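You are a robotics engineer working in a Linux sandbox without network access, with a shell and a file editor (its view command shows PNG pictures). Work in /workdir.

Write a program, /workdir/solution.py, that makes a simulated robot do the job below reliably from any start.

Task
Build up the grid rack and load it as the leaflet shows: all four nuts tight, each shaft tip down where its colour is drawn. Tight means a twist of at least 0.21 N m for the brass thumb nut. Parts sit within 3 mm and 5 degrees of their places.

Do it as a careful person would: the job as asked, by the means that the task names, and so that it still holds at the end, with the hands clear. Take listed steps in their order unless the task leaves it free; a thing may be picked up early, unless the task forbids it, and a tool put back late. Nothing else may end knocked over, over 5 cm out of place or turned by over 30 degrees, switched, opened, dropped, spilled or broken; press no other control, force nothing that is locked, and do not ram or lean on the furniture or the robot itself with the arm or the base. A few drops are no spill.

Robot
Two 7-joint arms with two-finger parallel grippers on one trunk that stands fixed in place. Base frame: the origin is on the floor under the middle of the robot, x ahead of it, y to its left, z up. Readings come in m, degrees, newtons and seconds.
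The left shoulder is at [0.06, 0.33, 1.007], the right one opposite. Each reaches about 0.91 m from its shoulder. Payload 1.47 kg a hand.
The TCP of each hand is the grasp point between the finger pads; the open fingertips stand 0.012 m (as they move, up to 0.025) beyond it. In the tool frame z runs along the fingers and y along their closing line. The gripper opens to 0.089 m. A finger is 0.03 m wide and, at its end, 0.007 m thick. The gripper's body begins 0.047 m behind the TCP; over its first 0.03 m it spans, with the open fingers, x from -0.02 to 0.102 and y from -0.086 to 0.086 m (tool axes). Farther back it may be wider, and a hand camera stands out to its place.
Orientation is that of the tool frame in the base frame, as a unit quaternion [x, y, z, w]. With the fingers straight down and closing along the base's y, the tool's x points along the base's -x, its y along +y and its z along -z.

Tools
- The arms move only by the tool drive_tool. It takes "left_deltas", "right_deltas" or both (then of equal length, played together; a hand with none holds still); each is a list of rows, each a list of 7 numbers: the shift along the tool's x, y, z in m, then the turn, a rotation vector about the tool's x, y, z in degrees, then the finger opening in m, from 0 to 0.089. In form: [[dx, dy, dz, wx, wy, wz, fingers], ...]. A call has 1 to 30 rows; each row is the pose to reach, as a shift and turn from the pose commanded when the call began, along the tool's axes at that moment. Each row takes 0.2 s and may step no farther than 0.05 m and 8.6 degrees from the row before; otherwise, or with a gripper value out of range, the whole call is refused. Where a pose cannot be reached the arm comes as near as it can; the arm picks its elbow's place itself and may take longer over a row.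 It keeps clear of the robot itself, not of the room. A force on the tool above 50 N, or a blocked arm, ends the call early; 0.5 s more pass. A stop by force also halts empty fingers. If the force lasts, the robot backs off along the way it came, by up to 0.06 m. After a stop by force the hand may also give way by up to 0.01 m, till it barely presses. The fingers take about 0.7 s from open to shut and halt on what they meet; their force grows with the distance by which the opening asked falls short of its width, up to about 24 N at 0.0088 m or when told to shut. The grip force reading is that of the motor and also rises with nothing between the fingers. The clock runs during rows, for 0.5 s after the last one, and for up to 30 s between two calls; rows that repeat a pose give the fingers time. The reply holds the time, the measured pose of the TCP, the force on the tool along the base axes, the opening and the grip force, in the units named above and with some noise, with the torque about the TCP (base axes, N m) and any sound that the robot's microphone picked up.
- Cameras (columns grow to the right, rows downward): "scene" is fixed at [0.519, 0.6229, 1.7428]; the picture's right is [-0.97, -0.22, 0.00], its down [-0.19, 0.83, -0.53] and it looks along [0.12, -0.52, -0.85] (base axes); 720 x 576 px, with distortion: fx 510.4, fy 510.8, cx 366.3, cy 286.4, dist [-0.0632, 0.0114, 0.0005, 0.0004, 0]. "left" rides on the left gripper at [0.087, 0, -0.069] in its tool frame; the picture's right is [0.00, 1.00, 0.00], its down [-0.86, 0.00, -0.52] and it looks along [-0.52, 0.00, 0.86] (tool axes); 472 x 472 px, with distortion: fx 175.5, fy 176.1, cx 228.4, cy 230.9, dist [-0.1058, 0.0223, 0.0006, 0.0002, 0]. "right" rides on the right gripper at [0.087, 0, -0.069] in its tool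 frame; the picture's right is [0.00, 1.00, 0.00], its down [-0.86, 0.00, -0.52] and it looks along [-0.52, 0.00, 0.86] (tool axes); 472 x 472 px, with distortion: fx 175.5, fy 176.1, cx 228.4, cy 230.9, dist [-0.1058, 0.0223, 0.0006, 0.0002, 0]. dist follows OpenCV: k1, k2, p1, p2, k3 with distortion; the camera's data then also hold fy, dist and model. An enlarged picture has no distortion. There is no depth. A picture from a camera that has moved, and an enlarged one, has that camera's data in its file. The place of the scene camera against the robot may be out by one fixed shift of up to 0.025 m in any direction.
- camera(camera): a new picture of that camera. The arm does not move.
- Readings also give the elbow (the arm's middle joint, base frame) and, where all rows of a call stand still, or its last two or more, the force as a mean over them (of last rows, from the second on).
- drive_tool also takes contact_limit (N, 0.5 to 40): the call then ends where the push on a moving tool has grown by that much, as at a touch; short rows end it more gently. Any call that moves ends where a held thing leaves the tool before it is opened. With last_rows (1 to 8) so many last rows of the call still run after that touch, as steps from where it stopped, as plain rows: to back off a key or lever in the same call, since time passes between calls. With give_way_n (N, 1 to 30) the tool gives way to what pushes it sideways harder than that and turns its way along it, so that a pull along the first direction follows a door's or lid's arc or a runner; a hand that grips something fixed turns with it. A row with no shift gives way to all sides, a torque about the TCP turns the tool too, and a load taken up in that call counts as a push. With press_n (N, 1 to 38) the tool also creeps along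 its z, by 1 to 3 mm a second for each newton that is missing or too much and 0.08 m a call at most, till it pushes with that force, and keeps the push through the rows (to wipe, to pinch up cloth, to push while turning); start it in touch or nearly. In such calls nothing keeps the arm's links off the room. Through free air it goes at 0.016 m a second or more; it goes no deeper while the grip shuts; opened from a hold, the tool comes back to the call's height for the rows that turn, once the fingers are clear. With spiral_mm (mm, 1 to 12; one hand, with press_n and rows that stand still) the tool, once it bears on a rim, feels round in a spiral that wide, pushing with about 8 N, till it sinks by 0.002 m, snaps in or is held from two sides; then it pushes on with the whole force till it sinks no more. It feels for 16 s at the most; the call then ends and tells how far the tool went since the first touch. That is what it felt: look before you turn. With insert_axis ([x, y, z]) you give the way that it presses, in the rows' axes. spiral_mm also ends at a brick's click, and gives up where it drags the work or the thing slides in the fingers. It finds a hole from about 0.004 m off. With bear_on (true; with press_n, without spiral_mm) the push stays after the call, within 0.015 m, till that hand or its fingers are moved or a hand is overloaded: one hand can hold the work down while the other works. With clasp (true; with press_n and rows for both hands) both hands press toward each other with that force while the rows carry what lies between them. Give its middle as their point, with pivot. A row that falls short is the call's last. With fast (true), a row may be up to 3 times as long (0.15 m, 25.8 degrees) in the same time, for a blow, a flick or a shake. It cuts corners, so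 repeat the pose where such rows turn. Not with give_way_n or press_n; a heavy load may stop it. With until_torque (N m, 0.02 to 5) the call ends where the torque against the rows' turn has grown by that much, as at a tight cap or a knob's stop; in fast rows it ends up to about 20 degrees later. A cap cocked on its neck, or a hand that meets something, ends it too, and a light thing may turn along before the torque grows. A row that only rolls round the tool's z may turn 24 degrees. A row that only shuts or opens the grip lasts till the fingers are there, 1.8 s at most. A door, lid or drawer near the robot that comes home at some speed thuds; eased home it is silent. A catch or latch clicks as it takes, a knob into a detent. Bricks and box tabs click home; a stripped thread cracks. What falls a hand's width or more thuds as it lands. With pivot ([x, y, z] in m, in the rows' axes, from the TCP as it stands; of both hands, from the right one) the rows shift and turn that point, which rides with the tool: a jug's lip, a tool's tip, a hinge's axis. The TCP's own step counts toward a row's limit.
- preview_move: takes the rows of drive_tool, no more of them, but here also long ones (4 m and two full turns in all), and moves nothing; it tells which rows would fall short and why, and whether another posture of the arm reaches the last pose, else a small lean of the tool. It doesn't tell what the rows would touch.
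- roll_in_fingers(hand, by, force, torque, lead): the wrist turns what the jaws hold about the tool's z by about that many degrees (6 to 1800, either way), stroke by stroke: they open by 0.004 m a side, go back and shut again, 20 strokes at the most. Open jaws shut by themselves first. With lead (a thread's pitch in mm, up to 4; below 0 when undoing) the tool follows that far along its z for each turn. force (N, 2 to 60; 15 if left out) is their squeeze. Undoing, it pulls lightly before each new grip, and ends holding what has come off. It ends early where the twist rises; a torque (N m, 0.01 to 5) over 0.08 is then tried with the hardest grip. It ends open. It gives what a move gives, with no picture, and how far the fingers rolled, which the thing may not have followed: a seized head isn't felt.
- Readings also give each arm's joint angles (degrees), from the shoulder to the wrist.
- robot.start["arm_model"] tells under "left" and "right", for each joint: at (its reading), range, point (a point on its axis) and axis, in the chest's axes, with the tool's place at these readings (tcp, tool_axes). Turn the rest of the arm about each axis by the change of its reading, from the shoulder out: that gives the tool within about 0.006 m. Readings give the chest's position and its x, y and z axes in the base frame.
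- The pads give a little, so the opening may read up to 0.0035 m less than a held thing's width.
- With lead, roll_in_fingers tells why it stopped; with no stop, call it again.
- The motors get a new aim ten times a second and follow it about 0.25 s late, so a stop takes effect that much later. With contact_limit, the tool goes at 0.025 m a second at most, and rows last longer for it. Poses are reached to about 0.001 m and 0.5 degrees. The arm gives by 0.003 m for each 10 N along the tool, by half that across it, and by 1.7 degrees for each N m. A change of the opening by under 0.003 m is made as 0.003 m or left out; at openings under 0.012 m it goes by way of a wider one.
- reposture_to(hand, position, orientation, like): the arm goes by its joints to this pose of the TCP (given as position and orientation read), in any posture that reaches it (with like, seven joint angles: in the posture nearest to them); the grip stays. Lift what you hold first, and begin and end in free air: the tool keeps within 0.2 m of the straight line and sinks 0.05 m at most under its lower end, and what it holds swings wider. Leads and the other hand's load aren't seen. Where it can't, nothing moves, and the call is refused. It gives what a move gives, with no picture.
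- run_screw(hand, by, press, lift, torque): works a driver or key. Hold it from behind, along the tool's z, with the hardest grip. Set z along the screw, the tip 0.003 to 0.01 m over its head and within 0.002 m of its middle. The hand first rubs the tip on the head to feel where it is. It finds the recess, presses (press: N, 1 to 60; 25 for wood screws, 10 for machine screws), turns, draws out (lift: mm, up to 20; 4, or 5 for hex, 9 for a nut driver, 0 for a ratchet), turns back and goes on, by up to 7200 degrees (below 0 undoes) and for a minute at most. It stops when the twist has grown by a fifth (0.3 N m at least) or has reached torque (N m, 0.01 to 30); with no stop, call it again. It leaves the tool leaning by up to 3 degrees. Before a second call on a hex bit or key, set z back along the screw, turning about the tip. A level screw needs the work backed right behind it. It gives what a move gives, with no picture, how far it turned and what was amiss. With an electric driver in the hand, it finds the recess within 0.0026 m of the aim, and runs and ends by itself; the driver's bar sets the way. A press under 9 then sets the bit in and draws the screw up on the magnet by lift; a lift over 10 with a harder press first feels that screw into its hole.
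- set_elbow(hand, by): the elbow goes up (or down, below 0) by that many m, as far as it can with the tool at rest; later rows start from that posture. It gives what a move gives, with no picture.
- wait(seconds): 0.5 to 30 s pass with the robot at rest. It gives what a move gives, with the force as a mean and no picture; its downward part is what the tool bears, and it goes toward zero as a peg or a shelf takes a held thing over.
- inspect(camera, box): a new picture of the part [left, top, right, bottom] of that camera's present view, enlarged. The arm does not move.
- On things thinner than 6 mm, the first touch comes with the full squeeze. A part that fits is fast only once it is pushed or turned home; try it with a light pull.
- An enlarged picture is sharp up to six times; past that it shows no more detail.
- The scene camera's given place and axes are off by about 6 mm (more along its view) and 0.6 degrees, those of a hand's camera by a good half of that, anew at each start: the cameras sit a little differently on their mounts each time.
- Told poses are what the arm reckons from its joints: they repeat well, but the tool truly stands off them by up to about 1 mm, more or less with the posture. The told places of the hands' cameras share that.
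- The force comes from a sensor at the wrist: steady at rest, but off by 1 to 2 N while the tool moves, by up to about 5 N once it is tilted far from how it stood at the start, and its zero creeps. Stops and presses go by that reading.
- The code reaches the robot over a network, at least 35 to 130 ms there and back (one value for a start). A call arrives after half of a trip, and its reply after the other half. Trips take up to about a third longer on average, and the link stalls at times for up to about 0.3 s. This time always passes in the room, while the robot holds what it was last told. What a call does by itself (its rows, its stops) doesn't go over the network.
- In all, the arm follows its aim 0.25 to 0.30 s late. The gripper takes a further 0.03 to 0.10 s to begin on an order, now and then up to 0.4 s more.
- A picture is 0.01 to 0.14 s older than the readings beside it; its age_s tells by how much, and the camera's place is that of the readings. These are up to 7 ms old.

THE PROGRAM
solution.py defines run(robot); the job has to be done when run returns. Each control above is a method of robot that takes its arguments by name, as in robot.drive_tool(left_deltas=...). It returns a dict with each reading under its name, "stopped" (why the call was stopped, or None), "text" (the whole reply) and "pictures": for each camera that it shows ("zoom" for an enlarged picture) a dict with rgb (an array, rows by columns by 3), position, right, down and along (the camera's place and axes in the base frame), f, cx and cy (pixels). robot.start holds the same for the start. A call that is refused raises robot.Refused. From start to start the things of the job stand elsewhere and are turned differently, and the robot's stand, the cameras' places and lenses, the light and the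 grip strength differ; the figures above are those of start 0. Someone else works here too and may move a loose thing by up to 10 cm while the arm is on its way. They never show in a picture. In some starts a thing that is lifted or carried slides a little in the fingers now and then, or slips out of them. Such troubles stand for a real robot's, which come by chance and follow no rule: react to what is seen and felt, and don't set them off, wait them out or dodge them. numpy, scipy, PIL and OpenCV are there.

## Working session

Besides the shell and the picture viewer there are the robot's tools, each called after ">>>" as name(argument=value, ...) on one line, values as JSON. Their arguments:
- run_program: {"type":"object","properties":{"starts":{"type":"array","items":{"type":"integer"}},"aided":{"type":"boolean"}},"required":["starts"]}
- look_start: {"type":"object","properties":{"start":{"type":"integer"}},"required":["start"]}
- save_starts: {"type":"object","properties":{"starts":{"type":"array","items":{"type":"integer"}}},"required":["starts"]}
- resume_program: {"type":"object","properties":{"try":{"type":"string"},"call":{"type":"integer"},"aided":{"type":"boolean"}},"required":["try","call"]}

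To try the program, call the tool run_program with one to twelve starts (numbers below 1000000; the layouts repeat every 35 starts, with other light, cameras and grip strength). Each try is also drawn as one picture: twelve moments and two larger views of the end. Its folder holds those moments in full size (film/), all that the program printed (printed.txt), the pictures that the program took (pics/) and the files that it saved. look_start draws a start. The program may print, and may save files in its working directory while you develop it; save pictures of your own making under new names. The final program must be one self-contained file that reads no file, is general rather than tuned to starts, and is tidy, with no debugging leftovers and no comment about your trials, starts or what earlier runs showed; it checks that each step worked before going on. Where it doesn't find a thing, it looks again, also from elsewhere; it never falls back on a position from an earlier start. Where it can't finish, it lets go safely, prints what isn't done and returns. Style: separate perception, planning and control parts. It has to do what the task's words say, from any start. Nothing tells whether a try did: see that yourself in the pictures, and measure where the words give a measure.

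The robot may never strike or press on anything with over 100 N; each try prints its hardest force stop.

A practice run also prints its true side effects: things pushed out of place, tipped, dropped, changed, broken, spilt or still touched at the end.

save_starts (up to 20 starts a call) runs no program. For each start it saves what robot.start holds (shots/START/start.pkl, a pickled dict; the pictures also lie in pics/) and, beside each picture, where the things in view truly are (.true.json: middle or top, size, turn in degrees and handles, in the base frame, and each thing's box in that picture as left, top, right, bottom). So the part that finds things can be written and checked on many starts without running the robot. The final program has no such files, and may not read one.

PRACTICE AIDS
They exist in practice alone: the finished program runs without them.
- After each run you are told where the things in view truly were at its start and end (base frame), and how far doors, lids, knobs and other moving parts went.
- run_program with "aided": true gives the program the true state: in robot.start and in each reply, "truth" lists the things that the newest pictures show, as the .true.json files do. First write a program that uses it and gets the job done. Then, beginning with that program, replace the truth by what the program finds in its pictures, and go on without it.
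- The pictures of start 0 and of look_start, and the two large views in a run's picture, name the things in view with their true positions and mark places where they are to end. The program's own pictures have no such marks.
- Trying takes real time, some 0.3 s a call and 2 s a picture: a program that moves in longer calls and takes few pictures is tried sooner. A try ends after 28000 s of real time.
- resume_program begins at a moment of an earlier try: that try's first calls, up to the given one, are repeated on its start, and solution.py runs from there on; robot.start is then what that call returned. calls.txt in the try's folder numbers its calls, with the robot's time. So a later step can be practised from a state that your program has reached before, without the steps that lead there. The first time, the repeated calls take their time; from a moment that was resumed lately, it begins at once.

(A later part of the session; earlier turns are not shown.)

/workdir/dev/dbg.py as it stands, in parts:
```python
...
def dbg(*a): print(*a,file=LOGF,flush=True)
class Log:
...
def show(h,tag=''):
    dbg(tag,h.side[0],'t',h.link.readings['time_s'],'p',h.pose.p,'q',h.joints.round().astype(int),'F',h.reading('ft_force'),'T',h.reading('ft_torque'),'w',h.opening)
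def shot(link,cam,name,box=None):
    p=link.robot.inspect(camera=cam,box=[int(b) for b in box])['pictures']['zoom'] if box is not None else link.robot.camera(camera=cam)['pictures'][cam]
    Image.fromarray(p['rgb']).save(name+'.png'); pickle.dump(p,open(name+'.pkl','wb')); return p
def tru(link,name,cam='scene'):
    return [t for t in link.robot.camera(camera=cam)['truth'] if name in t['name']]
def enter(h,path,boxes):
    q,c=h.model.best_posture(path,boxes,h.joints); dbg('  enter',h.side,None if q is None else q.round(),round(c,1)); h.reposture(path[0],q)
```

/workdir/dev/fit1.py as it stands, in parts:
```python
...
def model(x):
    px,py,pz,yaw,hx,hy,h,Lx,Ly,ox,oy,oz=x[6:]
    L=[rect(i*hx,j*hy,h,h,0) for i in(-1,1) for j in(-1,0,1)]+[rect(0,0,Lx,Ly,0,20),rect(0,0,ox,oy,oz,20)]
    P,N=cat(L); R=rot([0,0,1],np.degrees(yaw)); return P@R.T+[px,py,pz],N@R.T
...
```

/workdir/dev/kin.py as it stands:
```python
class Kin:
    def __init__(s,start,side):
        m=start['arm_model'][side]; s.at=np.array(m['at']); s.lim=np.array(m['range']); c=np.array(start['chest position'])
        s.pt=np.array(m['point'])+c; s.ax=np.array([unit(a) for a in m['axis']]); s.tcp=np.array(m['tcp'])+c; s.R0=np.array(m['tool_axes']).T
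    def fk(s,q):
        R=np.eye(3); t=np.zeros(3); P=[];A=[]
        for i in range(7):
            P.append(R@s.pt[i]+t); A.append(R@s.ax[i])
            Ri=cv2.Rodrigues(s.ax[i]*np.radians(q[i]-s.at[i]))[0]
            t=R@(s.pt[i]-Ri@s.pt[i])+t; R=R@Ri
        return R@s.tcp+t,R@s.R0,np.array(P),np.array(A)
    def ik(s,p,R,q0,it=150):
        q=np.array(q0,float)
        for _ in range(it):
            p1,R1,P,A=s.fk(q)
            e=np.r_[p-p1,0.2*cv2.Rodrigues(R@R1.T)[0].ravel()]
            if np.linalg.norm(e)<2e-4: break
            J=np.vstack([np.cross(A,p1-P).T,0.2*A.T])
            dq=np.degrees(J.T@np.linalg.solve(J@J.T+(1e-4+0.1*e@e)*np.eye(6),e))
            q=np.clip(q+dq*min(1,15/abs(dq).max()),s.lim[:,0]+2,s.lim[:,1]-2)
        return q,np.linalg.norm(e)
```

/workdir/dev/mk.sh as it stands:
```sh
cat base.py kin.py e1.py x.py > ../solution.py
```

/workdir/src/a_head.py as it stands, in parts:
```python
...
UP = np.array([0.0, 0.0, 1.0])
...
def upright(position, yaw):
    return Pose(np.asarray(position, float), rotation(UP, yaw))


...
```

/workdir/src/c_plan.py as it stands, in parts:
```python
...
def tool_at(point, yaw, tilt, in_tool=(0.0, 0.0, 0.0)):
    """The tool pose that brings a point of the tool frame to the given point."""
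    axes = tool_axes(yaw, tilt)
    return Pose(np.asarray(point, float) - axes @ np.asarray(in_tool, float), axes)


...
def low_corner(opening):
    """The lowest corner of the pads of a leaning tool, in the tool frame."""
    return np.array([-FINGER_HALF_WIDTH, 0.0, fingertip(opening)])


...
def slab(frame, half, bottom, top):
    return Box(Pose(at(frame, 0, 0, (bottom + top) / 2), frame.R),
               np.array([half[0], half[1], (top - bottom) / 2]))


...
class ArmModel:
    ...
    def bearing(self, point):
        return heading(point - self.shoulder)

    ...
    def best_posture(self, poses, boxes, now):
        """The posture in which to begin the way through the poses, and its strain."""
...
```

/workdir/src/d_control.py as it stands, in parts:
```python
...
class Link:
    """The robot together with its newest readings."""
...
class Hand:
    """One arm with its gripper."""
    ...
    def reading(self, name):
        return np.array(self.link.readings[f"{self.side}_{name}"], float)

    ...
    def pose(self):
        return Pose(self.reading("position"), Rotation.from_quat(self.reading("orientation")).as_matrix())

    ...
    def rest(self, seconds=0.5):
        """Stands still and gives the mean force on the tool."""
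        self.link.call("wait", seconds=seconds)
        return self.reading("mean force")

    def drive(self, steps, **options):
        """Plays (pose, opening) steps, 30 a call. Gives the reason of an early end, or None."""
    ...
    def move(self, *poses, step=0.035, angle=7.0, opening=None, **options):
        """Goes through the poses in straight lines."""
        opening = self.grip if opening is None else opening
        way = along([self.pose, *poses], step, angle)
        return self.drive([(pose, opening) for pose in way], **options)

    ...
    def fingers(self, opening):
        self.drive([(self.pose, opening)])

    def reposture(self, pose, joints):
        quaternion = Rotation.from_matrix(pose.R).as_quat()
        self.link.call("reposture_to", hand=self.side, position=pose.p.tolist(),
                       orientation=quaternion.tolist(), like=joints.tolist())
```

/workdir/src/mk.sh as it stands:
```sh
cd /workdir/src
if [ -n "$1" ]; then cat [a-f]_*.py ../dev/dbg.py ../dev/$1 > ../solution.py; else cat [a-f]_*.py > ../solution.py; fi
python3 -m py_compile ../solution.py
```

```bash
cd /workdir; cat src/c_plan.py src/d_control.py
```

```text
# ---------------------------------------------------------------------------
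# Planning
# ---------------------------------------------------------------------------
def tool_axes(yaw, tilt):
    """The tool with its camera on top and its closing line level, leaning from
    straight down by tilt so that it points toward the heading yaw."""
    return rotation(UP, yaw) @ rotation([0, 1, 0], -tilt) @ np.diag([1.0, -1.0, -1.0])


def tool_at(point, yaw, tilt, in_tool=(0.0, 0.0, 0.0)):
    """The tool pose that brings a point of the tool frame to the given point."""
    axes = tool_axes(yaw, tilt)
    return Pose(np.asarray(point, float) - axes @ np.asarray(in_tool, float), axes)


def fingertip(opening):
    """How far the fingertips stand beyond the TCP; they swing on links."""
    return np.sqrt(0.055 ** 2 - (opening / 2 - 0.009) ** 2) - 0.030


def low_corner(opening):
    """The lowest corner of the pads of a leaning tool, in the tool frame."""
    return np.array([-FINGER_HALF_WIDTH, 0.0, fingertip(opening)])


def finger_spheres(opening):
    tip, half = fingertip(opening), opening / 2
    return np.array([(x, side * (half + 0.0035), tip - back, 0.004) for side in (-1, 1)
                     for x in (-0.0115, 0.0, 0.0115) for back in (0.0035, 0.013, 0.024, 0.035)])


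def hand_spheres(opening):
    """The hand without its pads as rows of x, y, z and radius in the tool frame."""
    tip, half = fingertip(opening), opening / 2
    spheres = [(0.090, 0, -0.073, 0.022), (0.060, 0, -0.095, 0.012), (0, 0, -0.067, 0.021),
               (-0.046, 0, -0.094, 0.022), (-0.046, 0, -0.115, 0.022),
               (0, 0, -0.165, 0.042), (0, 0, -0.205, 0.044), (0, 0, -0.245, 0.046)]
    for side in (-1, 1):
        spheres += [(0, side * (half + 0.011), tip - 0.047, 0.013),
                    (0, side * (half + 0.023), tip - 0.061, 0.014),
                    (0, side * (half + 0.061) / 2, (tip - 0.152) / 2, 0.014),
                    (0, side * 0.031, -0.067, 0.021), (0, side * 0.022, -0.095, 0.032),
                    (0, side * 0.012, -0.130, 0.040)]
    return np.array(spheres, float)


Box = namedtuple("Box", "frame half")


def post(foot, radius, height):
    return Box(upright(foot + UP * height / 2, 0.0), np.array([radius, radius, height / 2]))


def slab(frame, half, bottom, top):
    return Box(Pose(at(frame, 0, 0, (bottom + top) / 2), frame.R),
               np.array([half[0], half[1], (top - bottom) / 2]))


def clearance(centres, radii, boxes):
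    """The least gap between spheres (the last axis but one) and the boxes."""
    gap = np.full(centres.shape[:-1], np.inf)
    for box in boxes:
        out = np.abs((centres - box.frame.p) @ box.frame.R) - box.half
        distance = np.linalg.norm(np.maximum(out, 0), axis=-1) + np.minimum(out.max(-1), 0)
        gap = np.minimum(gap, distance)
    return (gap - radii).min(-1)


def tool_clearance(poses, spheres, boxes):
    centres = np.array([pose.p + spheres[:, :3] @ pose.R.T for pose in poses])
    return clearance(centres, spheres[:, 3], boxes).min()


class ArmModel:
    """Kinematics of one arm; every method works on many postures at once."""

    def __init__(self, start, side):
        model = start["arm_model"][side]
        chest, axes = np.array(start["chest position"]), np.array(start["chest axes"])
        self.zero = np.array(model["at"])
        self.low, self.high = np.array(model["range"]).T
        self.points = chest + np.array(model["point"]) @ axes
        self.axes = np.array([unit(axis) for axis in model["axis"]]) @ axes
        self.tcp = chest + np.array(model["tcp"]) @ axes
        self.tool = Rotation.from_matrix((np.array(model["tool_axes"]) @ axes).T).as_matrix()
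        self.cross = np.array([np.cross(np.eye(3), axis) for axis in self.axes])
        self.shoulder = self.points[0]
        self.stretch = (np.linalg.norm(self.points[3] - self.shoulder)
                        + np.linalg.norm(self.points[4] - self.points[3]))
        wrist = self.tool.T @ (self.tcp - self.points[4])
        self.wrist_back, self.wrist_aside = wrist[2], np.hypot(wrist[0], wrist[1])

    def bearing(self, point):
        return heading(point - self.shoulder)

    def spare_reach(self, pose):
        """How much farther the arm could stretch with the tool at this pose."""
        back = pose.p - pose.R[:, 2] * self.wrist_back - self.shoulder
        ahead = back @ pose.R[:, 2]
        aside = np.linalg.norm(back - ahead * pose.R[:, 2])
        return self.stretch - np.hypot(ahead, aside - self.wrist_aside)

    def forward(self, joints):
        """TCP, tool axes, and a point and an axis for each joint."""
        change = np.radians(joints - self.zero)[:, :, None, None]
        turns = np.eye(3) + np.sin(change) * self.cross + (1 - np.cos(change)) * (self.cross @ self.cross)
        turn, shift = np.tile(np.eye(3), (len(joints), 1, 1)), np.zeros((len(joints), 3))
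        points, axes = [], []
        for k in range(7):
            points.append(turn @ self.points[k] + shift)
            axes.append(turn @ self.axes[k])
            turn = turn @ turns[:, k]
            shift = points[-1] - turn @ self.points[k]
        return turn @ self.tcp + shift, turn @ self.tool, np.stack(points, 1), np.stack(axes, 1)

    def solve(self, pose, joints, rounds):
        """Least joint motion toward a pose, as the arm itself moves; also gives the miss."""
        for k in range(rounds + 1):
            tcp, tool, points, axes = self.forward(joints)
            turn = Rotation.from_matrix(pose.R @ tool.transpose(0, 2, 1)).as_rotvec()
            error = np.hstack([pose.p - tcp, 0.2 * turn])
            miss = np.linalg.norm(error, axis=1)
            if k == rounds or miss.max() < 2e-4:
                break
            jacobian = np.concatenate([np.cross(axes, tcp[:, None] - points), 0.2 * axes], 2)
            normal = jacobian.transpose(0, 2, 1) @ jacobian
            normal += (2e-5 + 0.1 * miss ** 2)[:, None, None] * np.eye(6)
            step = np.degrees(jacobian @ np.linalg.solve(normal, error[:, :, None]))[:, :, 0]
            step /= np.maximum(1, np.abs(step).max(1, keepdims=True) / 15)
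            joints = np.clip(joints + step, self.low + 3, self.high - 3)
        return joints, miss

    def postures(self, pose):
        """Many postures, with the elbow roughly on top, that reach a pose."""
        swing = self.zero[0] + self.axes[0, 2] * wrapped(
            self.bearing(pose.p) - heading(np.cross(self.axes[1], UP)))
        middle = np.array([wrapped(swing), 20, 0, 100, 0, 10, 0])
        spread = np.array([50, 40, 60, 40, 110, 70, 110])
        seeds = middle + spread * np.random.default_rng(0).uniform(-1, 1, (64, 7))
        joints, miss = self.solve(pose, np.vstack([middle, seeds]), 40)
        return joints[miss < 5e-4]

    def follow(self, joints, poses):
        """The postures along a way (poses by postures by 7) and the worst miss of each."""
        track, worst = [joints], np.zeros(len(joints))
        for pose in poses:
            joints, miss = self.solve(pose, joints, 4)
            track.append(joints)
            worst = np.maximum(worst, miss)
        return np.array(track), worst

    def link_spheres(self, joints):
        """Centres and radii of spheres along the upper arm, the forearm and the wrist."""
        tcp, tool, points, _ = self.forward(joints)
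        elbow, wrist = points[:, 3], points[:, 4]
        centres = [elbow + (wrist - elbow) * t for t in (0, 0.25, 0.5, 0.75, 1)]
        centres += [(elbow + self.shoulder) / 2, (wrist + tcp - tool[:, :, 2] * self.wrist_back) / 2]
        return np.stack(centres, 1), np.array([0.07, 0.06, 0.055, 0.052, 0.052, 0.07, 0.05])

    def all_spheres(self, joints, hand):
        """The links' spheres together with spheres that ride on the tool."""
        tcp, tool, _, _ = self.forward(joints)
        centres, radii = self.link_spheres(joints)
        riding = tcp[:, None] + hand[:, :3] @ tool.transpose(0, 2, 1)
        return np.concatenate([centres, riding], 1), np.concatenate([radii, hand[:, 3]])

    def strain(self, joints, poses, boxes):
        """How ill each posture suits the way through the poses; infinite if not at all."""
        way = along(poses, 0.025, 6.0)
        track, miss = self.follow(joints, way)
        margin = np.minimum(track - self.low, self.high - track)
        cost = (np.maximum(0, 45 - margin.min(0)) ** 2).sum(1) / 400
        cost += np.maximum(0, 45 - track[:, :, 3].min(0)) ** 2 / 200
        if way:
            steps = np.linalg.norm(np.diff(track, axis=0), axis=2)
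            cost += steps.mean(0) / 10 + steps.max(0) ** 2 / 400
        centres, radii = self.link_spheres(track.reshape(-1, 7))
        gap = clearance(centres, radii, boxes).reshape(track.shape[:2]).min(0)
        elbow = centres[:, 0].reshape(*track.shape[:2], 3) - self.shoulder
        wrist = centres[:, 4].reshape(*track.shape[:2], 3) - self.shoulder
        aside = np.cross(UP, wrist)
        swing = np.abs((elbow * aside).sum(2)) / np.linalg.norm(aside, axis=2)
        cost += (swing.max(0) / 0.12) ** 2 + np.maximum(0, 0.05 - gap) ** 2 / 0.0003
        cost += np.maximum(0, 0.03 - elbow[:, :, 2].min(0)) * 30
        return np.where((miss < 0.0015) & (gap > 0.005), cost, np.inf)

    def best_posture(self, poses, boxes, now):
        """The posture in which to begin the way through the poses, and its strain."""
        joints = self.postures(poses[0])
        if not len(joints):
            return None, np.inf
        cost = self.strain(joints, poses, boxes)
        best = np.argmin(cost + np.abs(joints - now).max(1) / 150)
        return joints[best], cost[best]


# ---------------------------------------------------------------------------
# Control
# ---------------------------------------------------------------------------
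class Dropped(Failure):
    """The held thing has left the fingers."""


class Link:
    """The robot together with its newest readings."""

    def __init__(self, robot):
        self.robot = robot
        self.readings = dict(robot.start)

    def call(self, control, **arguments):
        try:
            reply = getattr(self.robot, control)(**arguments)
        except self.robot.Refused as refusal:
            raise Failure(f"{control} was refused: {refusal}") from refusal
        self.readings.update(reply)
        return reply


class Hand:
    """One arm with its gripper."""

    def __init__(self, link, side):
        self.link, self.side = link, side
        self.model = ArmModel(link.robot.start, side)
        self.grip = FULL_OPENING
        self.load = np.zeros((0, 4))

    def reading(self, name):
        return np.array(self.link.readings[f"{self.side}_{name}"], float)

    @property
    def pose(self):
        return Pose(self.reading("position"), Rotation.from_quat(self.reading("orientation")).as_matrix())

    @property
    def joints(self):
        return self.reading("joint angles")

    @property
    def opening(self):
        return float(self.reading("opening"))

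    def spheres(self, opening=None):
        opening = self.opening if opening is None else opening
        return np.vstack([finger_spheres(opening), hand_spheres(opening), self.load])

    def rest(self, seconds=0.5):
        """Stands still and gives the mean force on the tool."""
        self.link.call("wait", seconds=seconds)
        return self.reading("mean force")

    def drive(self, steps, **options):
        """Plays (pose, opening) steps, 30 a call. Gives the reason of an early end, or None."""
        for first in range(0, len(steps), 30):
            origin = inverse(self.pose)
            rows = []
            for pose, opening in steps[first:first + 30]:
                local = compose(origin, pose)
                turn = Rotation.from_matrix(local.R).as_rotvec(degrees=True)
                rows.append([*map(float, local.p), *map(float, turn), float(opening)])
            reply = self.link.call("drive_tool", **{f"{self.side}_deltas": rows}, **options)
            self.grip = rows[-1][-1]
            if reply["stopped"] and "left the tool" in reply["stopped"]:
                self.load = np.zeros((0, 4))
                raise Dropped("the held part left the fingers")
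            if reply["stopped"]:
                return reply["stopped"]
        return None

    def move(self, *poses, step=0.035, angle=7.0, opening=None, **options):
        """Goes through the poses in straight lines."""
        opening = self.grip if opening is None else opening
        way = along([self.pose, *poses], step, angle)
        return self.drive([(pose, opening) for pose in way], **options)

    def settle(self, pose, within=0.0004, tries=3):
        """Goes to a pose and takes out what is left of the miss."""
        for _ in range(tries):
            if np.linalg.norm(self.pose.p - pose.p) < within and angle_between(self.pose.R, pose.R) < 0.3:
                break
            self.move(pose, step=0.02)

    def fingers(self, opening):
        self.drive([(self.pose, opening)])

    def reposture(self, pose, joints):
        quaternion = Rotation.from_matrix(pose.R).as_quat()
        self.link.call("reposture_to", hand=self.side, position=pose.p.tolist(),
                       orientation=quaternion.tolist(), like=joints.tolist())
```

```bash
cd /workdir; cat dev/dbg.py dev/x1.py dev/x2.py
```

```text
import time, pickle
from PIL import Image
np.set_printoptions(precision=4, suppress=True, linewidth=200)
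LOGF=open('log.txt','w')
def dbg(*a): print(*a,file=LOGF,flush=True)
class Log:
    STD=('time_s','left_position','left_orientation','left_ft_','left_opening','left_grasp','left_joint ','left_elbow','right_position','right_orientation','right_ft_','right_opening','right_grasp','right_joint ','right_elbow','chest ','left joints allow','right joints allow','left_mean','right_mean')
    def __init__(s,r): s.r=r; s.start=r.start; s.Refused=r.Refused; s.n=0; s.f=LOGF
    def __getattr__(s,k):
        f=getattr(s.r,k)
        def g(**kw):
            s.n+=1
            r=f(**kw); x=[l.replace('the force on the tool changed by as much as was asked; the commanded pose now lies on the row\'s line, as far along as the tool got','CONTACT') for l in r['text'].split('\n') if not l.startswith(s.STD)]
            if k in('inspect','camera'): s.f.write('#%d %s %s\n'%(s.n,k,kw)); return r
            o={a:(len(b) if a.endswith('deltas') else b) for a,b in kw.items() if a not in('position','orientation','like')}
            sd='left' if ('left_deltas' in kw or kw.get('hand')=='left') else 'right' if k!='wait' else getattr(s,'sd','left'); s.sd=sd
            if 'time_s' in r: s.f.write('#%d t%.0f %s %s p%s q%s F%s T%s w%s g%s %s\n'%(s.n,r['time_s'],k,o,r[sd+'_position'],[round(a) for a in r[sd+'_joint angles']],r[sd+'_ft_force'],r[sd+'_ft_torque'],r[sd+'_opening'],r[sd+'_grasp_force'],' | '.join(x))); s.f.flush()
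            return r
        return g
def show(h,tag=''):
    dbg(tag,h.side[0],'t',h.link.readings['time_s'],'p',h.pose.p,'q',h.joints.round().astype(int),'F',h.reading('ft_force'),'T',h.reading('ft_torque'),'w',h.opening)
def shot(link,cam,name,box=None):
    p=link.robot.inspect(camera=cam,box=[int(b) for b in box])['pictures']['zoom'] if box is not None else link.robot.camera(camera=cam)['pictures'][cam]
    Image.fromarray(p['rgb']).save(name+'.png'); pickle.dump(p,open(name+'.pkl','wb')); return p
def tru(link,name,cam='scene'):
    return [t for t in link.robot.camera(camera=cam)['truth'] if name in t['name']]
def enter(h,path,boxes):
    q,c=h.model.best_posture(path,boxes,h.joints); dbg('  enter',h.side,None if q is None else q.round(),round(c,1)); h.reposture(path[0],q)
def run(robot):
    t0=time.time(); link=Link(Log(robot)); L,R=Hand(link,'left'),Hand(link,'right')
    T=robot.start['truth']; P=np.array([t for t in T if 'plate' in t['name']][0]['centre']); P[2]=0.765
    C=np.array([P[0]-0.01,P[1]-0.33,0.78]); W=[slab(upright([1,0,0.74],0),(2,2),-0.1,0)]
    enter(R,[tool_at([0.5,-0.4,1.08],0,31)],W)
    sp=sorted([t['centre'] for t in T if 'spacer' in t['name']],key=lambda c:c[1])
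    for c,(sx,sy) in zip(sp,CORNERS):
        c=np.array([c[0],c[1],0.838]); g=tool_at(c,L.model.bearing(c),51.6); s=C+[sx,sy,0.126+0.106-0.014+0.004]
        o=tool_at(s,L.model.bearing(s),51.6); path=[shifted(g,UP*0.2),g,shifted(g,UP*0.2)]
        if L.model.spare_reach(o)<0.02: print('skip'); continue
        enter(L,path,W); L.move(g,opening=0.045); L.fingers(0); L.move(path[2])
        path=[shifted(o,UP*0.02),shifted(o,-UP*0.14)]
        enter(L,path,W); L.settle(o); L.move(path[1],step=0.01,contact_limit=6); show(L,'in')
        L.fingers(0.045); L.move(path[0])
    th=22; g=np.array([-0.0413-0.003,0.0396,0.008])
    a=tool_at(P+g,0,th); b=tool_at(C+g+UP*0.109,0,th); ha=shifted(a,UP*0.16); hb=shifted(b,UP*0.036)
    enter(L,[shifted(a,UP*0.23),a,ha,hb,b],W)
    L.move(shifted(a,UP*0.04),opening=0.066); L.settle(shifted(a,UP*0.04)); L.move(a,step=0.01,contact_limit=4); L.fingers(0); show(L,'grip')
    try:
        L.move(shifted(a,UP*0.02),step=0.005); L.move(ha,step=0.02); show(L,'up'); print(tru(link,'plate','left'))
        for k in range(2):
            L.move(hb,step=0.02); show(L,'over'); print(tru(link,'plate','left'))
            L.move(ha,step=0.02); show(L,'back')
        L.move(hb,step=0.02); L.settle(shifted(b,UP*0.024)); show(L,'over'); print(tru(link,'plate','left'));shot(link,'left','pl')
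        L.move(shifted(b,-UP*0.008),step=0.005,contact_limit=5); show(L,'down'); print(tru(link,'plate','left'))
        L.fingers(0.066); L.move(shifted(b,UP*0.08))
    except Dropped: show(L,'DROPPED')
    print(time.time()-t0)
def run(robot):
    link=Link(Log(robot)); L,R=Hand(link,'left'),Hand(link,'right')
    C=np.array([0.72,0.08,0.78]); W=[slab(upright([1,0,0.74],0),(2,2),-0.1,0)]
    def nut(tag):
        n=tru(link,'nut','left'); n.sort(key=lambda t:-t['centre'][2]); dbg('>>',tag,n[0]['centre'],n[0]['yaw'],n[0]['tilt'],n[0]['foot_top_z'])
    th=47; lc=low_corner(0.028)
    c=np.array([0.563,0.199,0.7425]); g=tool_at(c,L.model.bearing(c),th,lc)
    L.move(shifted(L.pose,UP*0.05+[-0.1,0,0]),opening=0.05)
    enter(L,[shifted(g,UP*0.25),g],W); L.move(shifted(g,UP*0.03)); L.settle(shifted(g,UP*0.01)); L.move(g,step=0.005,contact_limit=4); shot(link,'left','n0',[170,260,290,380]); L.fingers(0); shot(link,'left','n1',[170,260,290,380])
    L.move(shifted(g,UP*0.22)); L.rest(); nut('held'); shot(link,'left','n2',[190,280,270,360])
    s=C+[0.074,0.119,0.126+0.0025]; b=L.model.bearing(s); H=35
    P=lambda d,dz=0: tool_at(s+UP*dz,b+d,th,lc)
    enter(L,[P(H,0.05),P(H),P(0),P(-H),P(0),P(H)],W); L.move(P(H,0.006)); L.settle(P(H,0.005)); nut('over'); shot(link,'left','n3',[190,280,270,360]); dbg(L.rest())
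    L.move(P(H,-0.01),step=0.002,contact_limit=4); dbg(L.rest()); nut('touch'); shot(link,'left','n4',[190,280,270,360])
    for k in range(8):
        dz=at(L.pose,*lc)[2]-s[2]; dbg('dz',dz)
        L.drive([(P(d,dz-0.00125*(H-d)/360),0) for d in np.linspace(H,-H,10)[1:]]); dbg(L.rest()); nut('stroke')
        L.fingers(0.036); nut('open'); dz=at(L.pose,*lc)[2]-s[2]
        L.drive([(P(d,dz),0.036) for d in np.linspace(-H,H,10)[1:]]); L.fingers(0); nut('shut')
        shot(link,'left','s%d'%k,[190,280,270,360])
```

```bash
cd /workdir; ls runs; cat runs/$(ls runs | tail -1)/log.txt | cut -c1-330; cat dev/vis.py dev/fit1.py dev/m.py dev/tk.py
```

```text
002_start0
003_start0
004_start0
005_start0
006_start0
007_start2
007_start3
007_start35
008_start2
#1 t141 drive_tool {'left_deltas': 4} p[0.5755, 0.1193, 1.0273] q[23, 1, 2, 113, -12, 47, 32] F[0.0, 0.0, -0.1] T[0.0, 0.0, 0.01] w0.0497 g0.0 
  enter left [ 15. -15.  -0. 147.  -0.   1.   0.] 1.5
#2 t143 reposture_to {'hand': 'left'} p[0.5563, 0.2009, 1.0207] q[15, -15, 0, 147, 0, 2, 0] F[0.2, -0.4, 0.2] T[0.06, 0.05, 0.05] w0.0497 g0.0 
#3 t145 drive_tool {'left_deltas': 7} p[0.5549, 0.2013, 0.8] q[14, 26, 1, 150, 1, -42, -1] F[0.4, -0.1, 0.4] T[0.03, 0.07, 0.02] w0.0497 g0.0 
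#4 t146 drive_tool {'left_deltas': 1} p[0.5555, 0.2015, 0.7801] q[14, 30, 1, 148, 1, -45, -1] F[0.6, -0.3, 0.3] T[0.06, 0.11, 0.03] w0.0497 g0.0 
#5 t147 drive_tool {'left_deltas': 1} p[0.5554, 0.2014, 0.7812] q[14, 30, 1, 148, 1, -45, -1] F[0.5, -0.1, 0.3] T[0.02, 0.08, 0.0] w0.0497 g0.0 
#6 t148 drive_tool {'left_deltas': 1} p[0.5546, 0.2004, 0.7797] q[14, 31, 1, 148, 1, -46, -1] F[0.3, -0.3, -0.2] T[0.04, 0.0, 0.03] w0.0497 g0.0 
#7 t149 drive_tool {'left_deltas': 2, 'contact_limit': 4} p[0.5562, 0.2011, 0.7705] q[14, 33, 1, 147, 1, -47, -1] F[0.5, -0.5, 0.0] T[0.06, 0.06, 0.05] w0.0497 g0.1 
#8 inspect {'camera': 'left', 'box': [170, 260, 290, 380]}
#9 t151 drive_tool {'left_deltas': 1} p[0.5562, 0.2012, 0.7704] q[13, 32, 1, 147, 0, -47, 0] F[0.6, -0.2, 0.2] T[0.05, 0.09, 0.03] w0.0276 g28.1 
#10 inspect {'camera': 'left', 'box': [170, 260, 290, 380]}
#11 t153 drive_tool {'left_deltas': 7} p[0.5546, 0.2006, 0.9908] q[13, -12, 2, 150, 2, -5, -2] F[0.2, -0.3, -0.6] T[0.04, 0.01, 0.03] w0.0276 g27.9 
#12 t154 wait {'seconds': 0.5} p[0.5548, 0.2005, 0.9904] q[13, -12, 2, 150, 2, -5, -2] F[0.1, -0.4, -0.6] T[0.05, 0.01, 0.04] w0.0276 g27.7 
#13 camera {'camera': 'left'}
>> held [0.562, 0.198, 0.968] -115.0 1 [0.96, 0.975]
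#14 inspect {'camera': 'left', 'box': [190, 280, 270, 360]}
  enter left [ 56.  45. -55.  88.   6.  26.  43.] 3.2
from scipy.optimize import least_squares
class View:
    def __init__(s,pic,mount=None):
        s.pic=pic; s.rgb=pic['rgb']; s.told_c=np.array(pic['position'],float)
        M=np.array([pic['right'],pic['down'],pic['along']],float); U,_,V=np.linalg.svd(M); s.told_M=U@V
        s.f=np.array([pic['f'],pic.get('fy',pic['f'])]); s.c0=np.array([pic['cx'],pic['cy']]); s.dist=pic.get('dist')
        s.set(np.zeros(6) if mount is None else mount)
    def set(s,m):
        s.c=s.told_c+s.told_M.T@m[:3]; s.M=cv2.Rodrigues(np.array(m[3:6],float))[0]@s.told_M
    def project(s,X):
        d=(X-s.c)@s.M.T; xy=d[...,:2]/np.maximum(d[...,2:],1e-4)
        if s.dist is not None:
            k1,k2,p1,p2,_=s.dist; x,y=xy[...,0],xy[...,1]; r2=x*x+y*y; k=1+k1*r2+k2*r2*r2
            xy=np.stack([x*k+2*p1*x*y+p2*(r2+2*x*x),y*k+p1*(r2+2*y*y)+2*p2*x*y],-1)
        return xy*s.f+s.c0
    def hit(s,uv,z):
        d=s.M.T@np.r_[(np.array(uv)-s.c0)/s.f,1]; return s.c+d*(z-s.c[2])/d[2]
    def sample(s,X):
        uv=s.project(X).astype(np.float32)
        return cv2.remap(s.rgb.astype(np.float32),uv[...,0],uv[...,1],cv2.INTER_LINEAR,borderValue=(np.nan,)*3)
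def rect(cx,cy,hx,hy,z,n=8,m=0.15):
    t=np.linspace(-1+m,1-m,n); P=[];N=[]
    for sg in(-1,1):
        P+=[[cx+sg*hx,cy+hy*a,z] for a in t]+[[cx+hx*a,cy+sg*hy,z] for a in t]; N+=[[sg,0,0]]*n+[[0,sg,0]]*n
    return np.array(P),np.array(N,float)
def circ(cx,cy,r,z,n=24):
    a=np.arange(n)*2*np.pi/n; N=np.c_[np.cos(a),np.sin(a),0*a]; return N*r+[cx,cy,z],N
def cat(L): return np.vstack([a for a,b in L]),np.vstack([b for a,b in L])
def edges(v,P,N,S,n=41):
    t=np.linspace(-S,S,n); prof=v.sample(P[:,None]+N[:,None]*t[None,:,None])
    g=np.linalg.norm(prof[:,2:]-prof[:,:-2],axis=2); ok=np.isfinite(g).all(1); g=np.nan_to_num(g)
    g=cv2.GaussianBlur(g,(7,1),1.5); k=g.argmax(1); ok&=(k>1)&(k<g.shape[1]-2)
    w=np.clip(g-0.6*g.max(1,keepdims=True),0,None)*(abs(np.arange(g.shape[1])-k[:,None])<8)
    o=(w*t[1:-1]).sum(1)/(w.sum(1)+1e-9); ok&=g.max(1)/(4*S/(n-1))>8/0.002
    uv=v.project(P+N*o[:,None]); T=np.cross(N,[0,0,1.]); d=v.project(P+N*o[:,None]+T*1e-4)-uv
    nn=np.c_[d[:,1],-d[:,0]]; nn/=np.linalg.norm(nn,axis=1,keepdims=True)+1e-12
    return ok,uv,nn
from base import *
exec(open('vis.py').read())
V=[View(pickle.load(open(f'../runs/004_start0/rack{i}.pkl','rb'))) for i in range(5)]
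def model(x):
    px,py,pz,yaw,hx,hy,h,Lx,Ly,ox,oy,oz=x[6:]
    L=[rect(i*hx,j*hy,h,h,0) for i in(-1,1) for j in(-1,0,1)]+[rect(0,0,Lx,Ly,0,20),rect(0,0,ox,oy,oz,20)]
    P,N=cat(L); R=rot([0,0,1],np.degrees(yaw)); return P@R.T+[px,py,pz],N@R.T
x=np.r_[np.zeros(6),0.72,0.08,0.78,0,0.0415,0.08,0.014,0.09,0.135,0.102,0.16,-0.034]
for it,S in enumerate([0.012,0.008,0.005,0.003,0.002,0.002]):
    P,N=model(x); obs=[]
    for v in V: v.set(x[:6]); obs.append(edges(v,P,N,S))
    def res(x):
        P,N=model(x); r=[]
        for v,(ok,uv,nn) in zip(V,obs):
            v.set(x[:6]); r.append(((v.project(P)-uv)*nn).sum(1)[ok])
        return np.concatenate(r+[x[:3]/0.003,x[3:6]/0.006])
    s=least_squares(res,x,loss='cauchy',f_scale=max(S*200,0.3),x_scale=0.001); x=s.x
    print(x.round(5),np.median(abs(s.fun)),len(s.fun))
print(np.sqrt(np.diag(np.linalg.inv(s.jac.T@s.jac)))*0.3*1000)
ims=[]
for v in V:
    v.set(x[:6]); im=cv2.resize(v.rgb,None,fx=1.5,fy=1.5)
    for u in v.project(model(x)[0]): cv2.circle(im,tuple(((u+.5)*1.5-.5).round().astype(int)),1,(255,0,0),-1)
    ims.append(im)
Image.fromarray(np.hstack(ims[:2])).save('../pics/a.png')
np.save('x0.npy',x)
import sys
from PIL import Image
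# usage: m.py out cols height files...
out,cols,h=sys.argv[1],int(sys.argv[2]),int(sys.argv[3])
ims=[Image.open(f).convert('RGB') for f in sys.argv[4:]]
ims=[i.resize((int(i.width*h/i.height),h),Image.LANCZOS) for i in ims]
rows=[ims[i:i+cols] for i in range(0,len(ims),cols)]
W=max(sum(i.width for i in r) for r in rows)
M=Image.new('RGB',(W,h*len(rows)))
for k,r in enumerate(rows):
    x=0
    for i in r: M.paste(i,(x,k*h)); x+=i.width
M.save('/workdir/pics/'+out+'.png')
import pickle,time
exec(open('/workdir/src/a_head.py').read()+open('/workdir/src/c_plan.py').read())
np.set_printoptions(precision=3, suppress=True, linewidth=160)
st=pickle.load(open('/workdir/shots/0/start.pkl','rb'))
A={s:ArmModel(st,s) for s in SIDES}
table=[slab(upright([1,0,0.74],0),(2,2),-0.1,0)]
if __name__=='__main__':
  for s in SIDES:
    a=A[s]; print(a.stretch,a.wrist_back,a.wrist_aside)
    for p in ([0.794,0.199,0.9],[0.844,-0.039,0.9],[0.646,0.199,0.9],[0.646,-0.039,0.9]):
        p=np.array(p); b=a.bearing(p)
        for tilt in (47,60):
          for half in (30,45):
            t=time.time(); P=[tool_at(p,b+d,tilt,low_corner(0.028)) for d in (0,half,0,-half,0)]
            q,c=a.best_posture(P,table,np.zeros(7)); print(s,p,tilt,half,q,round(c,2),round(a.spare_reach(P[1]),3),round(time.time()-t,2))
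```

View /workdir/start0/pics/000_scene.png

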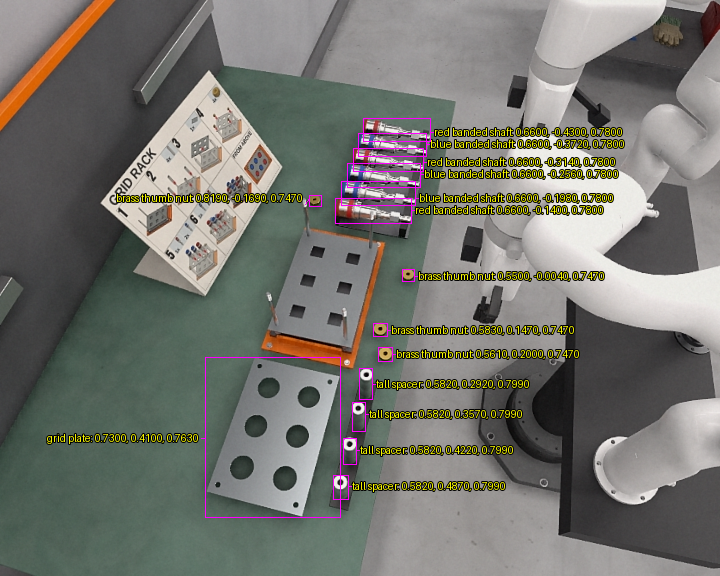

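```bash
cd /workdir; python3 - <<'E'
s=open('dev/dbg.py').read()
s=s[:s.index('def enter')]+'''def enter(h,path,boxes):
    q,c=h.model.best_posture(path,boxes,h.joints); dbg('  enter',h.side,None if q is None else q.round(),round(c,1))
    try: h.reposture(path[0],q)
    except Failure as e:
        dbg('   refused',e); h.move(path[0]); show(h,'cart')
        try: h.reposture(path[0],q)
        except Failure as e: dbg('   refused again',e)
'''
open('dev/dbg.py','w').write(s)
E
sh src/mk.sh x2.py
```

```text
(no output)
```

>>> resume_program(try="007_start2", call=70, aided=true)

```text
start 2: the program crashed; ended at 191 s after 46 calls; force stops 0; side effects: grid nut is still touched; picture: runs/009_start2/film.png
truly, at the start (base frame, m): grid plate middle [0.73, 0.41, 0.763], turned -90.0 degrees; tall spacer middle [0.582, 0.487, 0.799], turned -90.0 degrees; tall spacer middle [0.582, 0.422, 0.799], turned -90.0 degrees; tall spacer middle [0.582, 0.357, 0.799], turned -90.0 degrees; tall spacer middle [0.582, 0.292, 0.799], turned -90.0 degrees; red banded shaft middle [0.66, -0.14, 0.78], turned 0.0 degrees; blue banded shaft middle [0.66, -0.198, 0.78], turned 0.0 degrees; blue banded shaft middle [0.66, -0.256, 0.78], turned 0.0 degrees; red banded shaft middle [0.66, -0.314, 0.78], turned 0.0 degrees; blue banded shaft middle [0.66, -0.372, 0.78], turned 0.0 degrees; red banded shaft middle [0.66, -0.43, 0.78], turned 0.0 degrees; brass thumb nut middle [0.58, 0.055, 0.747], turned -98.0 degrees; brass thumb nut middle [0.563, 0.199, 0.747], turned -115.0 degrees; brass thumb nut middle [0.583, 0.25, 0.747], turned -79.0 degrees; brass thumb nut middle [0.572, -0.026, 0.747], turned -33.0 degrees
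truly, at the end (base frame, m): grid plate middle [0.721, 0.08, 0.888], turned -90.0 degrees; tall spacer middle [0.646, 0.2, 0.834], turned -119.0 degrees; tall spacer middle [0.646, -0.04, 0.834], turned -132.0 degrees; tall spacer middle [0.794, 0.199, 0.834], turned -103.0 degrees; tall spacer middle [0.793, -0.039, 0.834], turned -112.0 degrees; red banded shaft middle [0.66, -0.14, 0.78], turned 0.0 degrees; blue banded shaft middle [0.66, -0.198, 0.78], turned 0.0 degrees; blue banded shaft middle [0.66, -0.256, 0.78], turned 0.0 degrees; red banded shaft middle [0.66, -0.314, 0.78], turned 0.0 degrees; blue banded shaft middle [0.66, -0.372, 0.78], turned 0.0 degrees; red banded shaft middle [0.66, -0.43, 0.78], turned 0.0 degrees; brass thumb nut middle [0.58, 0.055, 0.747], turned -98.0 degrees; brass thumb nut middle [0.794, 0.199, 0.905], turned 95.0 degrees; brass thumb nut middle [0.583, 0.25, 0.747], turned -79.0 degrees; brass thumb nut middle [0.572, -0.026, 0.747], turned -33.0 degrees; leaflet middle [1.078, 0.138, 0.873], turned -74.0 degrees
Traceback (most recent call last):
  File "solution.py", line 466, in run
    L.drive([(P(d,dz-0.00125*(H-d)/360),0) for d in np.linspace(H,-H,10)[1:]]); dbg(L.rest()); nut('stroke')
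    ~~~~~~~^^^^^^^^^^^^^^^^^^^^^^^^^^^^^^^^^^^^^^^^^^^^^^^^^^^^^^^^^^^^^^^^^^^
  File "solution.py", line 390, in drive
    raise Dropped("the held part left the fingers")
<run_path>.Dropped: the held part left the fingers
```

```bash
cd /workdir; tail -n +16 runs/009_start2/log.txt | grep -v camera | cut -c1-400; cd runs/009_start2; python3 ../../dev/m.py a 4 300 n0.png n1.png n2.png n3.png n4.png s0.png s1.png s2.png
```

```text
  enter left [ 56.  45. -55.  88.   6.  26.  43.] 3.2
   refused reposture_to was refused: it found no way there; nothing moved
#16 t157 drive_tool {'left_deltas': 7} p[0.7871, 0.1964, 0.9883] q[-16, 41, 47, 82, -82, 55, 85] F[0.4, 0.0, -0.2] T[-0.01, 0.07, 0.01] w0.0276 g27.7 
cart l t 157.0 p [0.7871 0.1964 0.9883] q [-16  41  47  82 -82  55  85] F [ 0.4  0.  -0.2] T [-0.01  0.07  0.01] w 0.0276
#17 t160 reposture_to {'hand': 'left'} p[0.7867, 0.1962, 0.9858] q[56, 45, -54, 88, 5, 25, 44] F[0.3, 0.2, -0.4] T[-0.01, 0.05, 0.02] w0.0276 g27.3 
#18 t161 drive_tool {'left_deltas': 2} p[0.7867, 0.1957, 0.9428] q[54, 48, -52, 90, 6, 21, 45] F[0.0, -0.6, 0.1] T[0.05, 0.07, 0.07] w0.0276 g27.5 
#19 t162 drive_tool {'left_deltas': 1} p[0.7866, 0.1955, 0.9407] q[55, 49, -53, 90, 6, 20, 46] F[0.6, -0.7, -0.8] T[0.08, 0.04, 0.12] w0.0276 g28.0 
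#20 t163 drive_tool {'left_deltas': 1} p[0.7865, 0.1957, 0.9414] q[55, 49, -53, 90, 6, 20, 46] F[0.3, -0.7, -0.5] T[0.07, 0.04, 0.1] w0.0276 g28.1 
>> over [0.795, 0.199, 0.918] -75.0 0 [0.91, 0.926]
#23 t165 wait {'seconds': 0.5} p[0.7866, 0.1956, 0.9413] q[55, 49, -53, 90, 6, 20, 46] F[0.2, -0.7, -0.6] T[0.08, 0.02, 0.1] w0.0276 g28.2 
[ 0.26 -0.65 -0.44]
#24 t166 drive_tool {'left_deltas': 8, 'contact_limit': 4} p[0.7865, 0.1953, 0.938] q[55, 49, -53, 90, 6, 20, 46] F[0.0, -0.6, -0.7] T[0.04, 0.07, 0.08] w0.0276 g27.8 stopped in row 5 (left hand): CONTACT
#25 t168 wait {'seconds': 0.5} p[0.7865, 0.1954, 0.9386] q[55, 49, -53, 90, 6, 20, 46] F[-0.1, -0.4, -0.6] T[0.04, 0.09, 0.08] w0.0276 g28.0 
[-0.1  -0.49 -0.67]
>> touch [0.795, 0.199, 0.915] -75.0 1 [0.907, 0.923]
dz 0.0022609517163560966
#28 t171 drive_tool {'left_deltas': 9} p[0.7887, 0.2054, 0.9379] q[-33, 47, 50, 90, -1, 21, -49] F[-2.1, 1.3, -1.4] T[0.12, 0.1, 0.01] w0.0276 g27.8 
#29 t172 wait {'seconds': 0.5} p[0.7887, 0.2053, 0.9381] q[-33, 47, 50, 90, -1, 21, -49] F[-2.2, 1.4, -1.2] T[0.12, 0.1, 0.01] w0.0276 g28.0 
[-2.27  1.38 -1.21]
>> stroke [0.795, 0.199, 0.914] -145.0 1 [0.906, 0.922]
#31 t173 drive_tool {'left_deltas': 1} p[0.7888, 0.2047, 0.9386] q[-33, 47, 50, 90, -1, 21, -49] F[-0.2, -0.4, 0.4] T[0.08, 0.01, 0.04] w0.0356 g0.0 
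>> open [0.794, 0.199, 0.905] -147.0 0 [0.897, 0.912]
#33 t176 drive_tool {'left_deltas': 9} p[0.7873, 0.1955, 0.9388] q[55, 49, -53, 90, 8, 20, 45] F[0.2, -0.7, 0.2] T[0.07, 0.03, 0.08] w0.0356 g0.0 
#34 t178 drive_tool {'left_deltas': 1} p[0.7868, 0.1959, 0.9391] q[55, 49, -53, 90, 8, 20, 45] F[-2.2, 1.4, 0.5] T[0.03, 0.02, 0.07] w0.0276 g28.0 
>> shut [0.794, 0.199, 0.905] -147.0 0 [0.897, 0.912]
dz 0.002738109745786921
#37 t181 drive_tool {'left_deltas': 9} p[0.789, 0.2044, 0.9389] q[-32, 47, 49, 90, 0, 21, -50] F[-2.6, 2.7, 0.2] T[0.07, 0.06, 0.04] w0.0272 g27.8 
#38 t182 wait {'seconds': 0.5} p[0.789, 0.2044, 0.9389] q[-32, 47, 49, 90, 0, 21, -50] F[-2.4, 2.8, 0.2] T[0.06, 0.08, 0.02] w0.0276 g28.5 
[-2.36  2.72  0.15]
>> stroke [0.794, 0.199, 0.905] 143.0 0 [0.897, 0.912]
#40 t183 drive_tool {'left_deltas': 1} p[0.7896, 0.203, 0.9389] q[-32, 47, 49, 90, 0, 21, -50] F[0.0, -0.4, -0.2] T[0.03, -0.01, 0.03] w0.036 g0.0 
>> open [0.794, 0.199, 0.905] 143.0 0 [0.897, 0.912]
#42 t187 drive_tool {'left_deltas': 9} p[0.7857, 0.1973, 0.939] q[56, 50, -54, 91, 9, 20, 44] F[0.1, -0.4, 0.0] T[0.05, 0.01, 0.06] w0.036 g0.1 
#43 t188 drive_tool {'left_deltas': 1} p[0.7862, 0.1957, 0.939] q[56, 50, -54, 91, 9, 20, 44] F[1.8, -2.8, 0.2] T[0.04, 0.05, 0.09] w0.0272 g27.9 
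>> shut [0.794, 0.199, 0.905] 142.0 0 [0.897, 0.912]
dz 0.002640691984798882
#46 t190 drive_tool {'left_deltas': 9} p[0.7873, 0.2047, 0.9398] q[-28, 42, 43, 95, 2, 12, -41] F[-0.7, -0.4, 2.3] T[0.06, 0.05, 0.02] w0.0 g21.7 stopped in row 9 (left hand): the held thing left the tool; the commanded pose is now the measured oneTraceback (most recent call last):
  File "/workdir/runs/009_start2/../../dev/m.py", line 5, in <module>
    ims=[Image.open(f).convert('RGB') for f in sys.argv[4:]]
         ~~~~~~~~~~^^^
    fp = builtins.open(filename, "rb")
FileNotFoundError: [Errno 2] No such file or directory: 's2.png'
```

```bash
cd /workdir/runs/009_start2; python3 ../../dev/m.py a 4 320 n0.png n1.png n2.png n3.png n4.png s0.png s1.png && echo ok
```

```text
ok
```

View /workdir/pics/a.png

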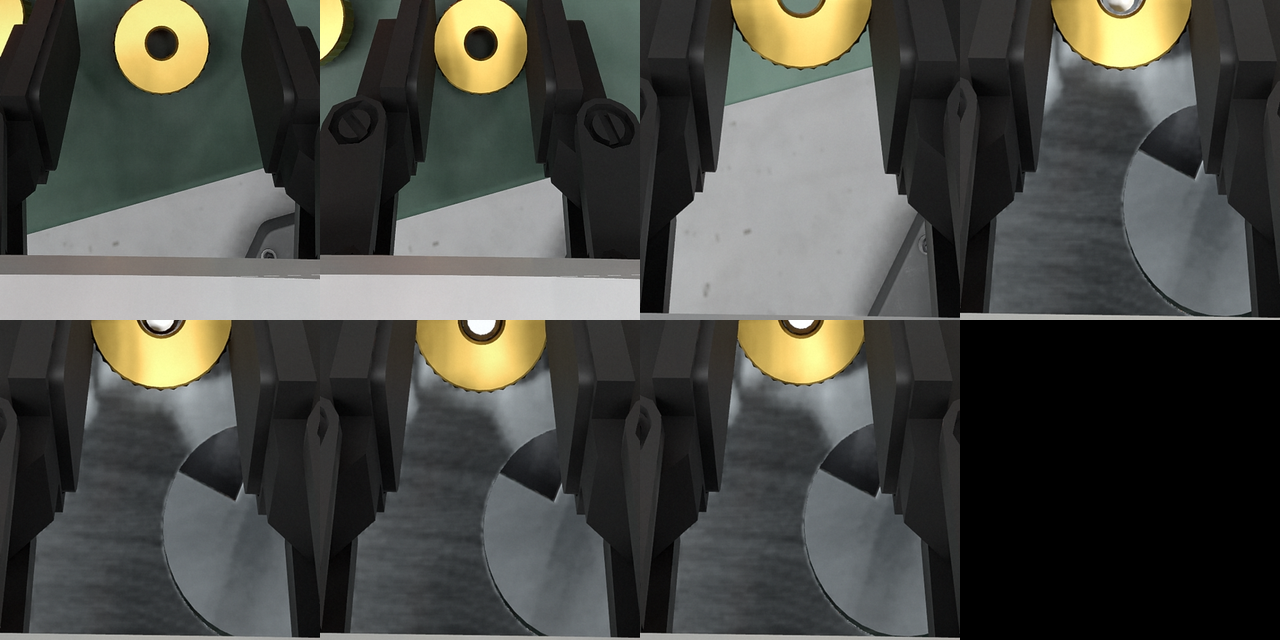

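```bash
cd /workdir; grep -n "" runs/009_start2/calls.txt | sed -n '98,106p' | cut -c1-160; cat > dev/x3.py <<'E'
def run(robot):
    link=Link(Log(robot)); L,R=Hand(link,'left'),Hand(link,'right')
    C=np.array([0.72,0.08,0.78]); W=[slab(upright([1,0,0.74],0),(2,2),-0.1,0)]
    def nut(tag):
        n=tru(link,'nut','left'); n.sort(key=lambda t:-t['centre'][2]); dbg('>>',tag,n[0]['centre'],n[0]['yaw'],n[0]['tilt'],n[0]['foot_top_z']); return n[0]
    th=47; lc=low_corner(0.028)
    s=C+[0.074,0.119,0.126-0.009+0.003]; b=L.model.bearing(s); H=35
    P=lambda d,dz=0: tool_at(s+UP*dz,b+d,th,lc)
    def tq():
        T=[]
        for k in range(3):
            F=L.rest(); T.append(L.reading('ft_torque'))
        return F,np.mean(T,0), (np.mean(T,0)+np.cross(L.pose.p-s,F))[2]
    L.move(P(-H),opening=0.036); z=0
    for k in range(45):
        L.drive([(P(d,z),0.036) for d in np.linspace(-H,H,10)[1:]]); L.fingers(0)
        r=L.drive([(P(d,z-0.00125*(H-d)/360),0) for d in np.linspace(H,-H,10)[1:]],until_torque=0.2)
        if r or k%6==0: a=tq()
        L.fingers(0.036)
        if r or k%6==0: c=tq(); dbg('TQ',a,c,a[2]-c[2])
        if r or k%3==0:
            n=nut('stroke%d'%k); z=n['foot_top_z'][0]-0.897
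        if r: break
    shot(link,'left','s',[180,235,280,335])
E
sh src/mk.sh x3.py
```

```text
98:98 171.9 s wait
99:99 172.1 s camera
100:100 173.2 s drive_tool
101:101 173.3 s camera
102:102 175.9 s drive_tool
103:103 177.8 s drive_tool
104:104 177.9 s camera
105:105 178.1 s inspect
106:106 180.9 s drive_tool
```

>>> resume_program(try="009_start2", call=101, aided=true)

```text
start 2: the program ran to its end; ended at 470 s after 184 calls; force stops 0; side effects: none; picture: runs/010_start2/film.png
truly, at the start (base frame, m): grid plate middle [0.73, 0.41, 0.763], turned -90.0 degrees; tall spacer middle [0.582, 0.487, 0.799], turned -90.0 degrees; tall spacer middle [0.582, 0.422, 0.799], turned -90.0 degrees; tall spacer middle [0.582, 0.357, 0.799], turned -90.0 degrees; tall spacer middle [0.582, 0.292, 0.799], turned -90.0 degrees; red banded shaft middle [0.66, -0.14, 0.78], turned 0.0 degrees; blue banded shaft middle [0.66, -0.198, 0.78], turned 0.0 degrees; blue banded shaft middle [0.66, -0.256, 0.78], turned 0.0 degrees; red banded shaft middle [0.66, -0.314, 0.78], turned 0.0 degrees; blue banded shaft middle [0.66, -0.372, 0.78], turned 0.0 degrees; red banded shaft middle [0.66, -0.43, 0.78], turned 0.0 degrees; brass thumb nut middle [0.58, 0.055, 0.747], turned -98.0 degrees; brass thumb nut middle [0.563, 0.199, 0.747], turned -115.0 degrees; brass thumb nut middle [0.583, 0.25, 0.747], turned -79.0 degrees; brass thumb nut middle [0.572, -0.026, 0.747], turned -33.0 degrees
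truly, at the end (base frame, m): grid plate middle [0.721, 0.08, 0.888], turned -90.0 degrees; tall spacer middle [0.646, 0.2, 0.834], turned -119.0 degrees; tall spacer middle [0.646, -0.04, 0.834], turned -132.0 degrees; tall spacer middle [0.794, 0.199, 0.834], turned -103.0 degrees; tall spacer middle [0.793, -0.039, 0.834], turned -112.0 degrees; red banded shaft middle [0.66, -0.14, 0.78], turned 0.0 degrees; blue banded shaft middle [0.66, -0.198, 0.78], turned 0.0 degrees; blue banded shaft middle [0.66, -0.256, 0.78], turned 0.0 degrees; red banded shaft middle [0.66, -0.314, 0.78], turned 0.0 degrees; blue banded shaft middle [0.66, -0.372, 0.78], turned 0.0 degrees; red banded shaft middle [0.66, -0.43, 0.78], turned 0.0 degrees; brass thumb nut middle [0.58, 0.055, 0.747], turned -98.0 degrees; brass thumb nut middle [0.794, 0.199, 0.897], turned -173.0 degrees; brass thumb nut middle [0.583, 0.25, 0.747], turned -79.0 degrees; brass thumb nut middle [0.572, -0.026, 0.747], turned -33.0 degrees; leaflet middle [1.078, 0.138, 0.873], turned -74.0 degrees
```

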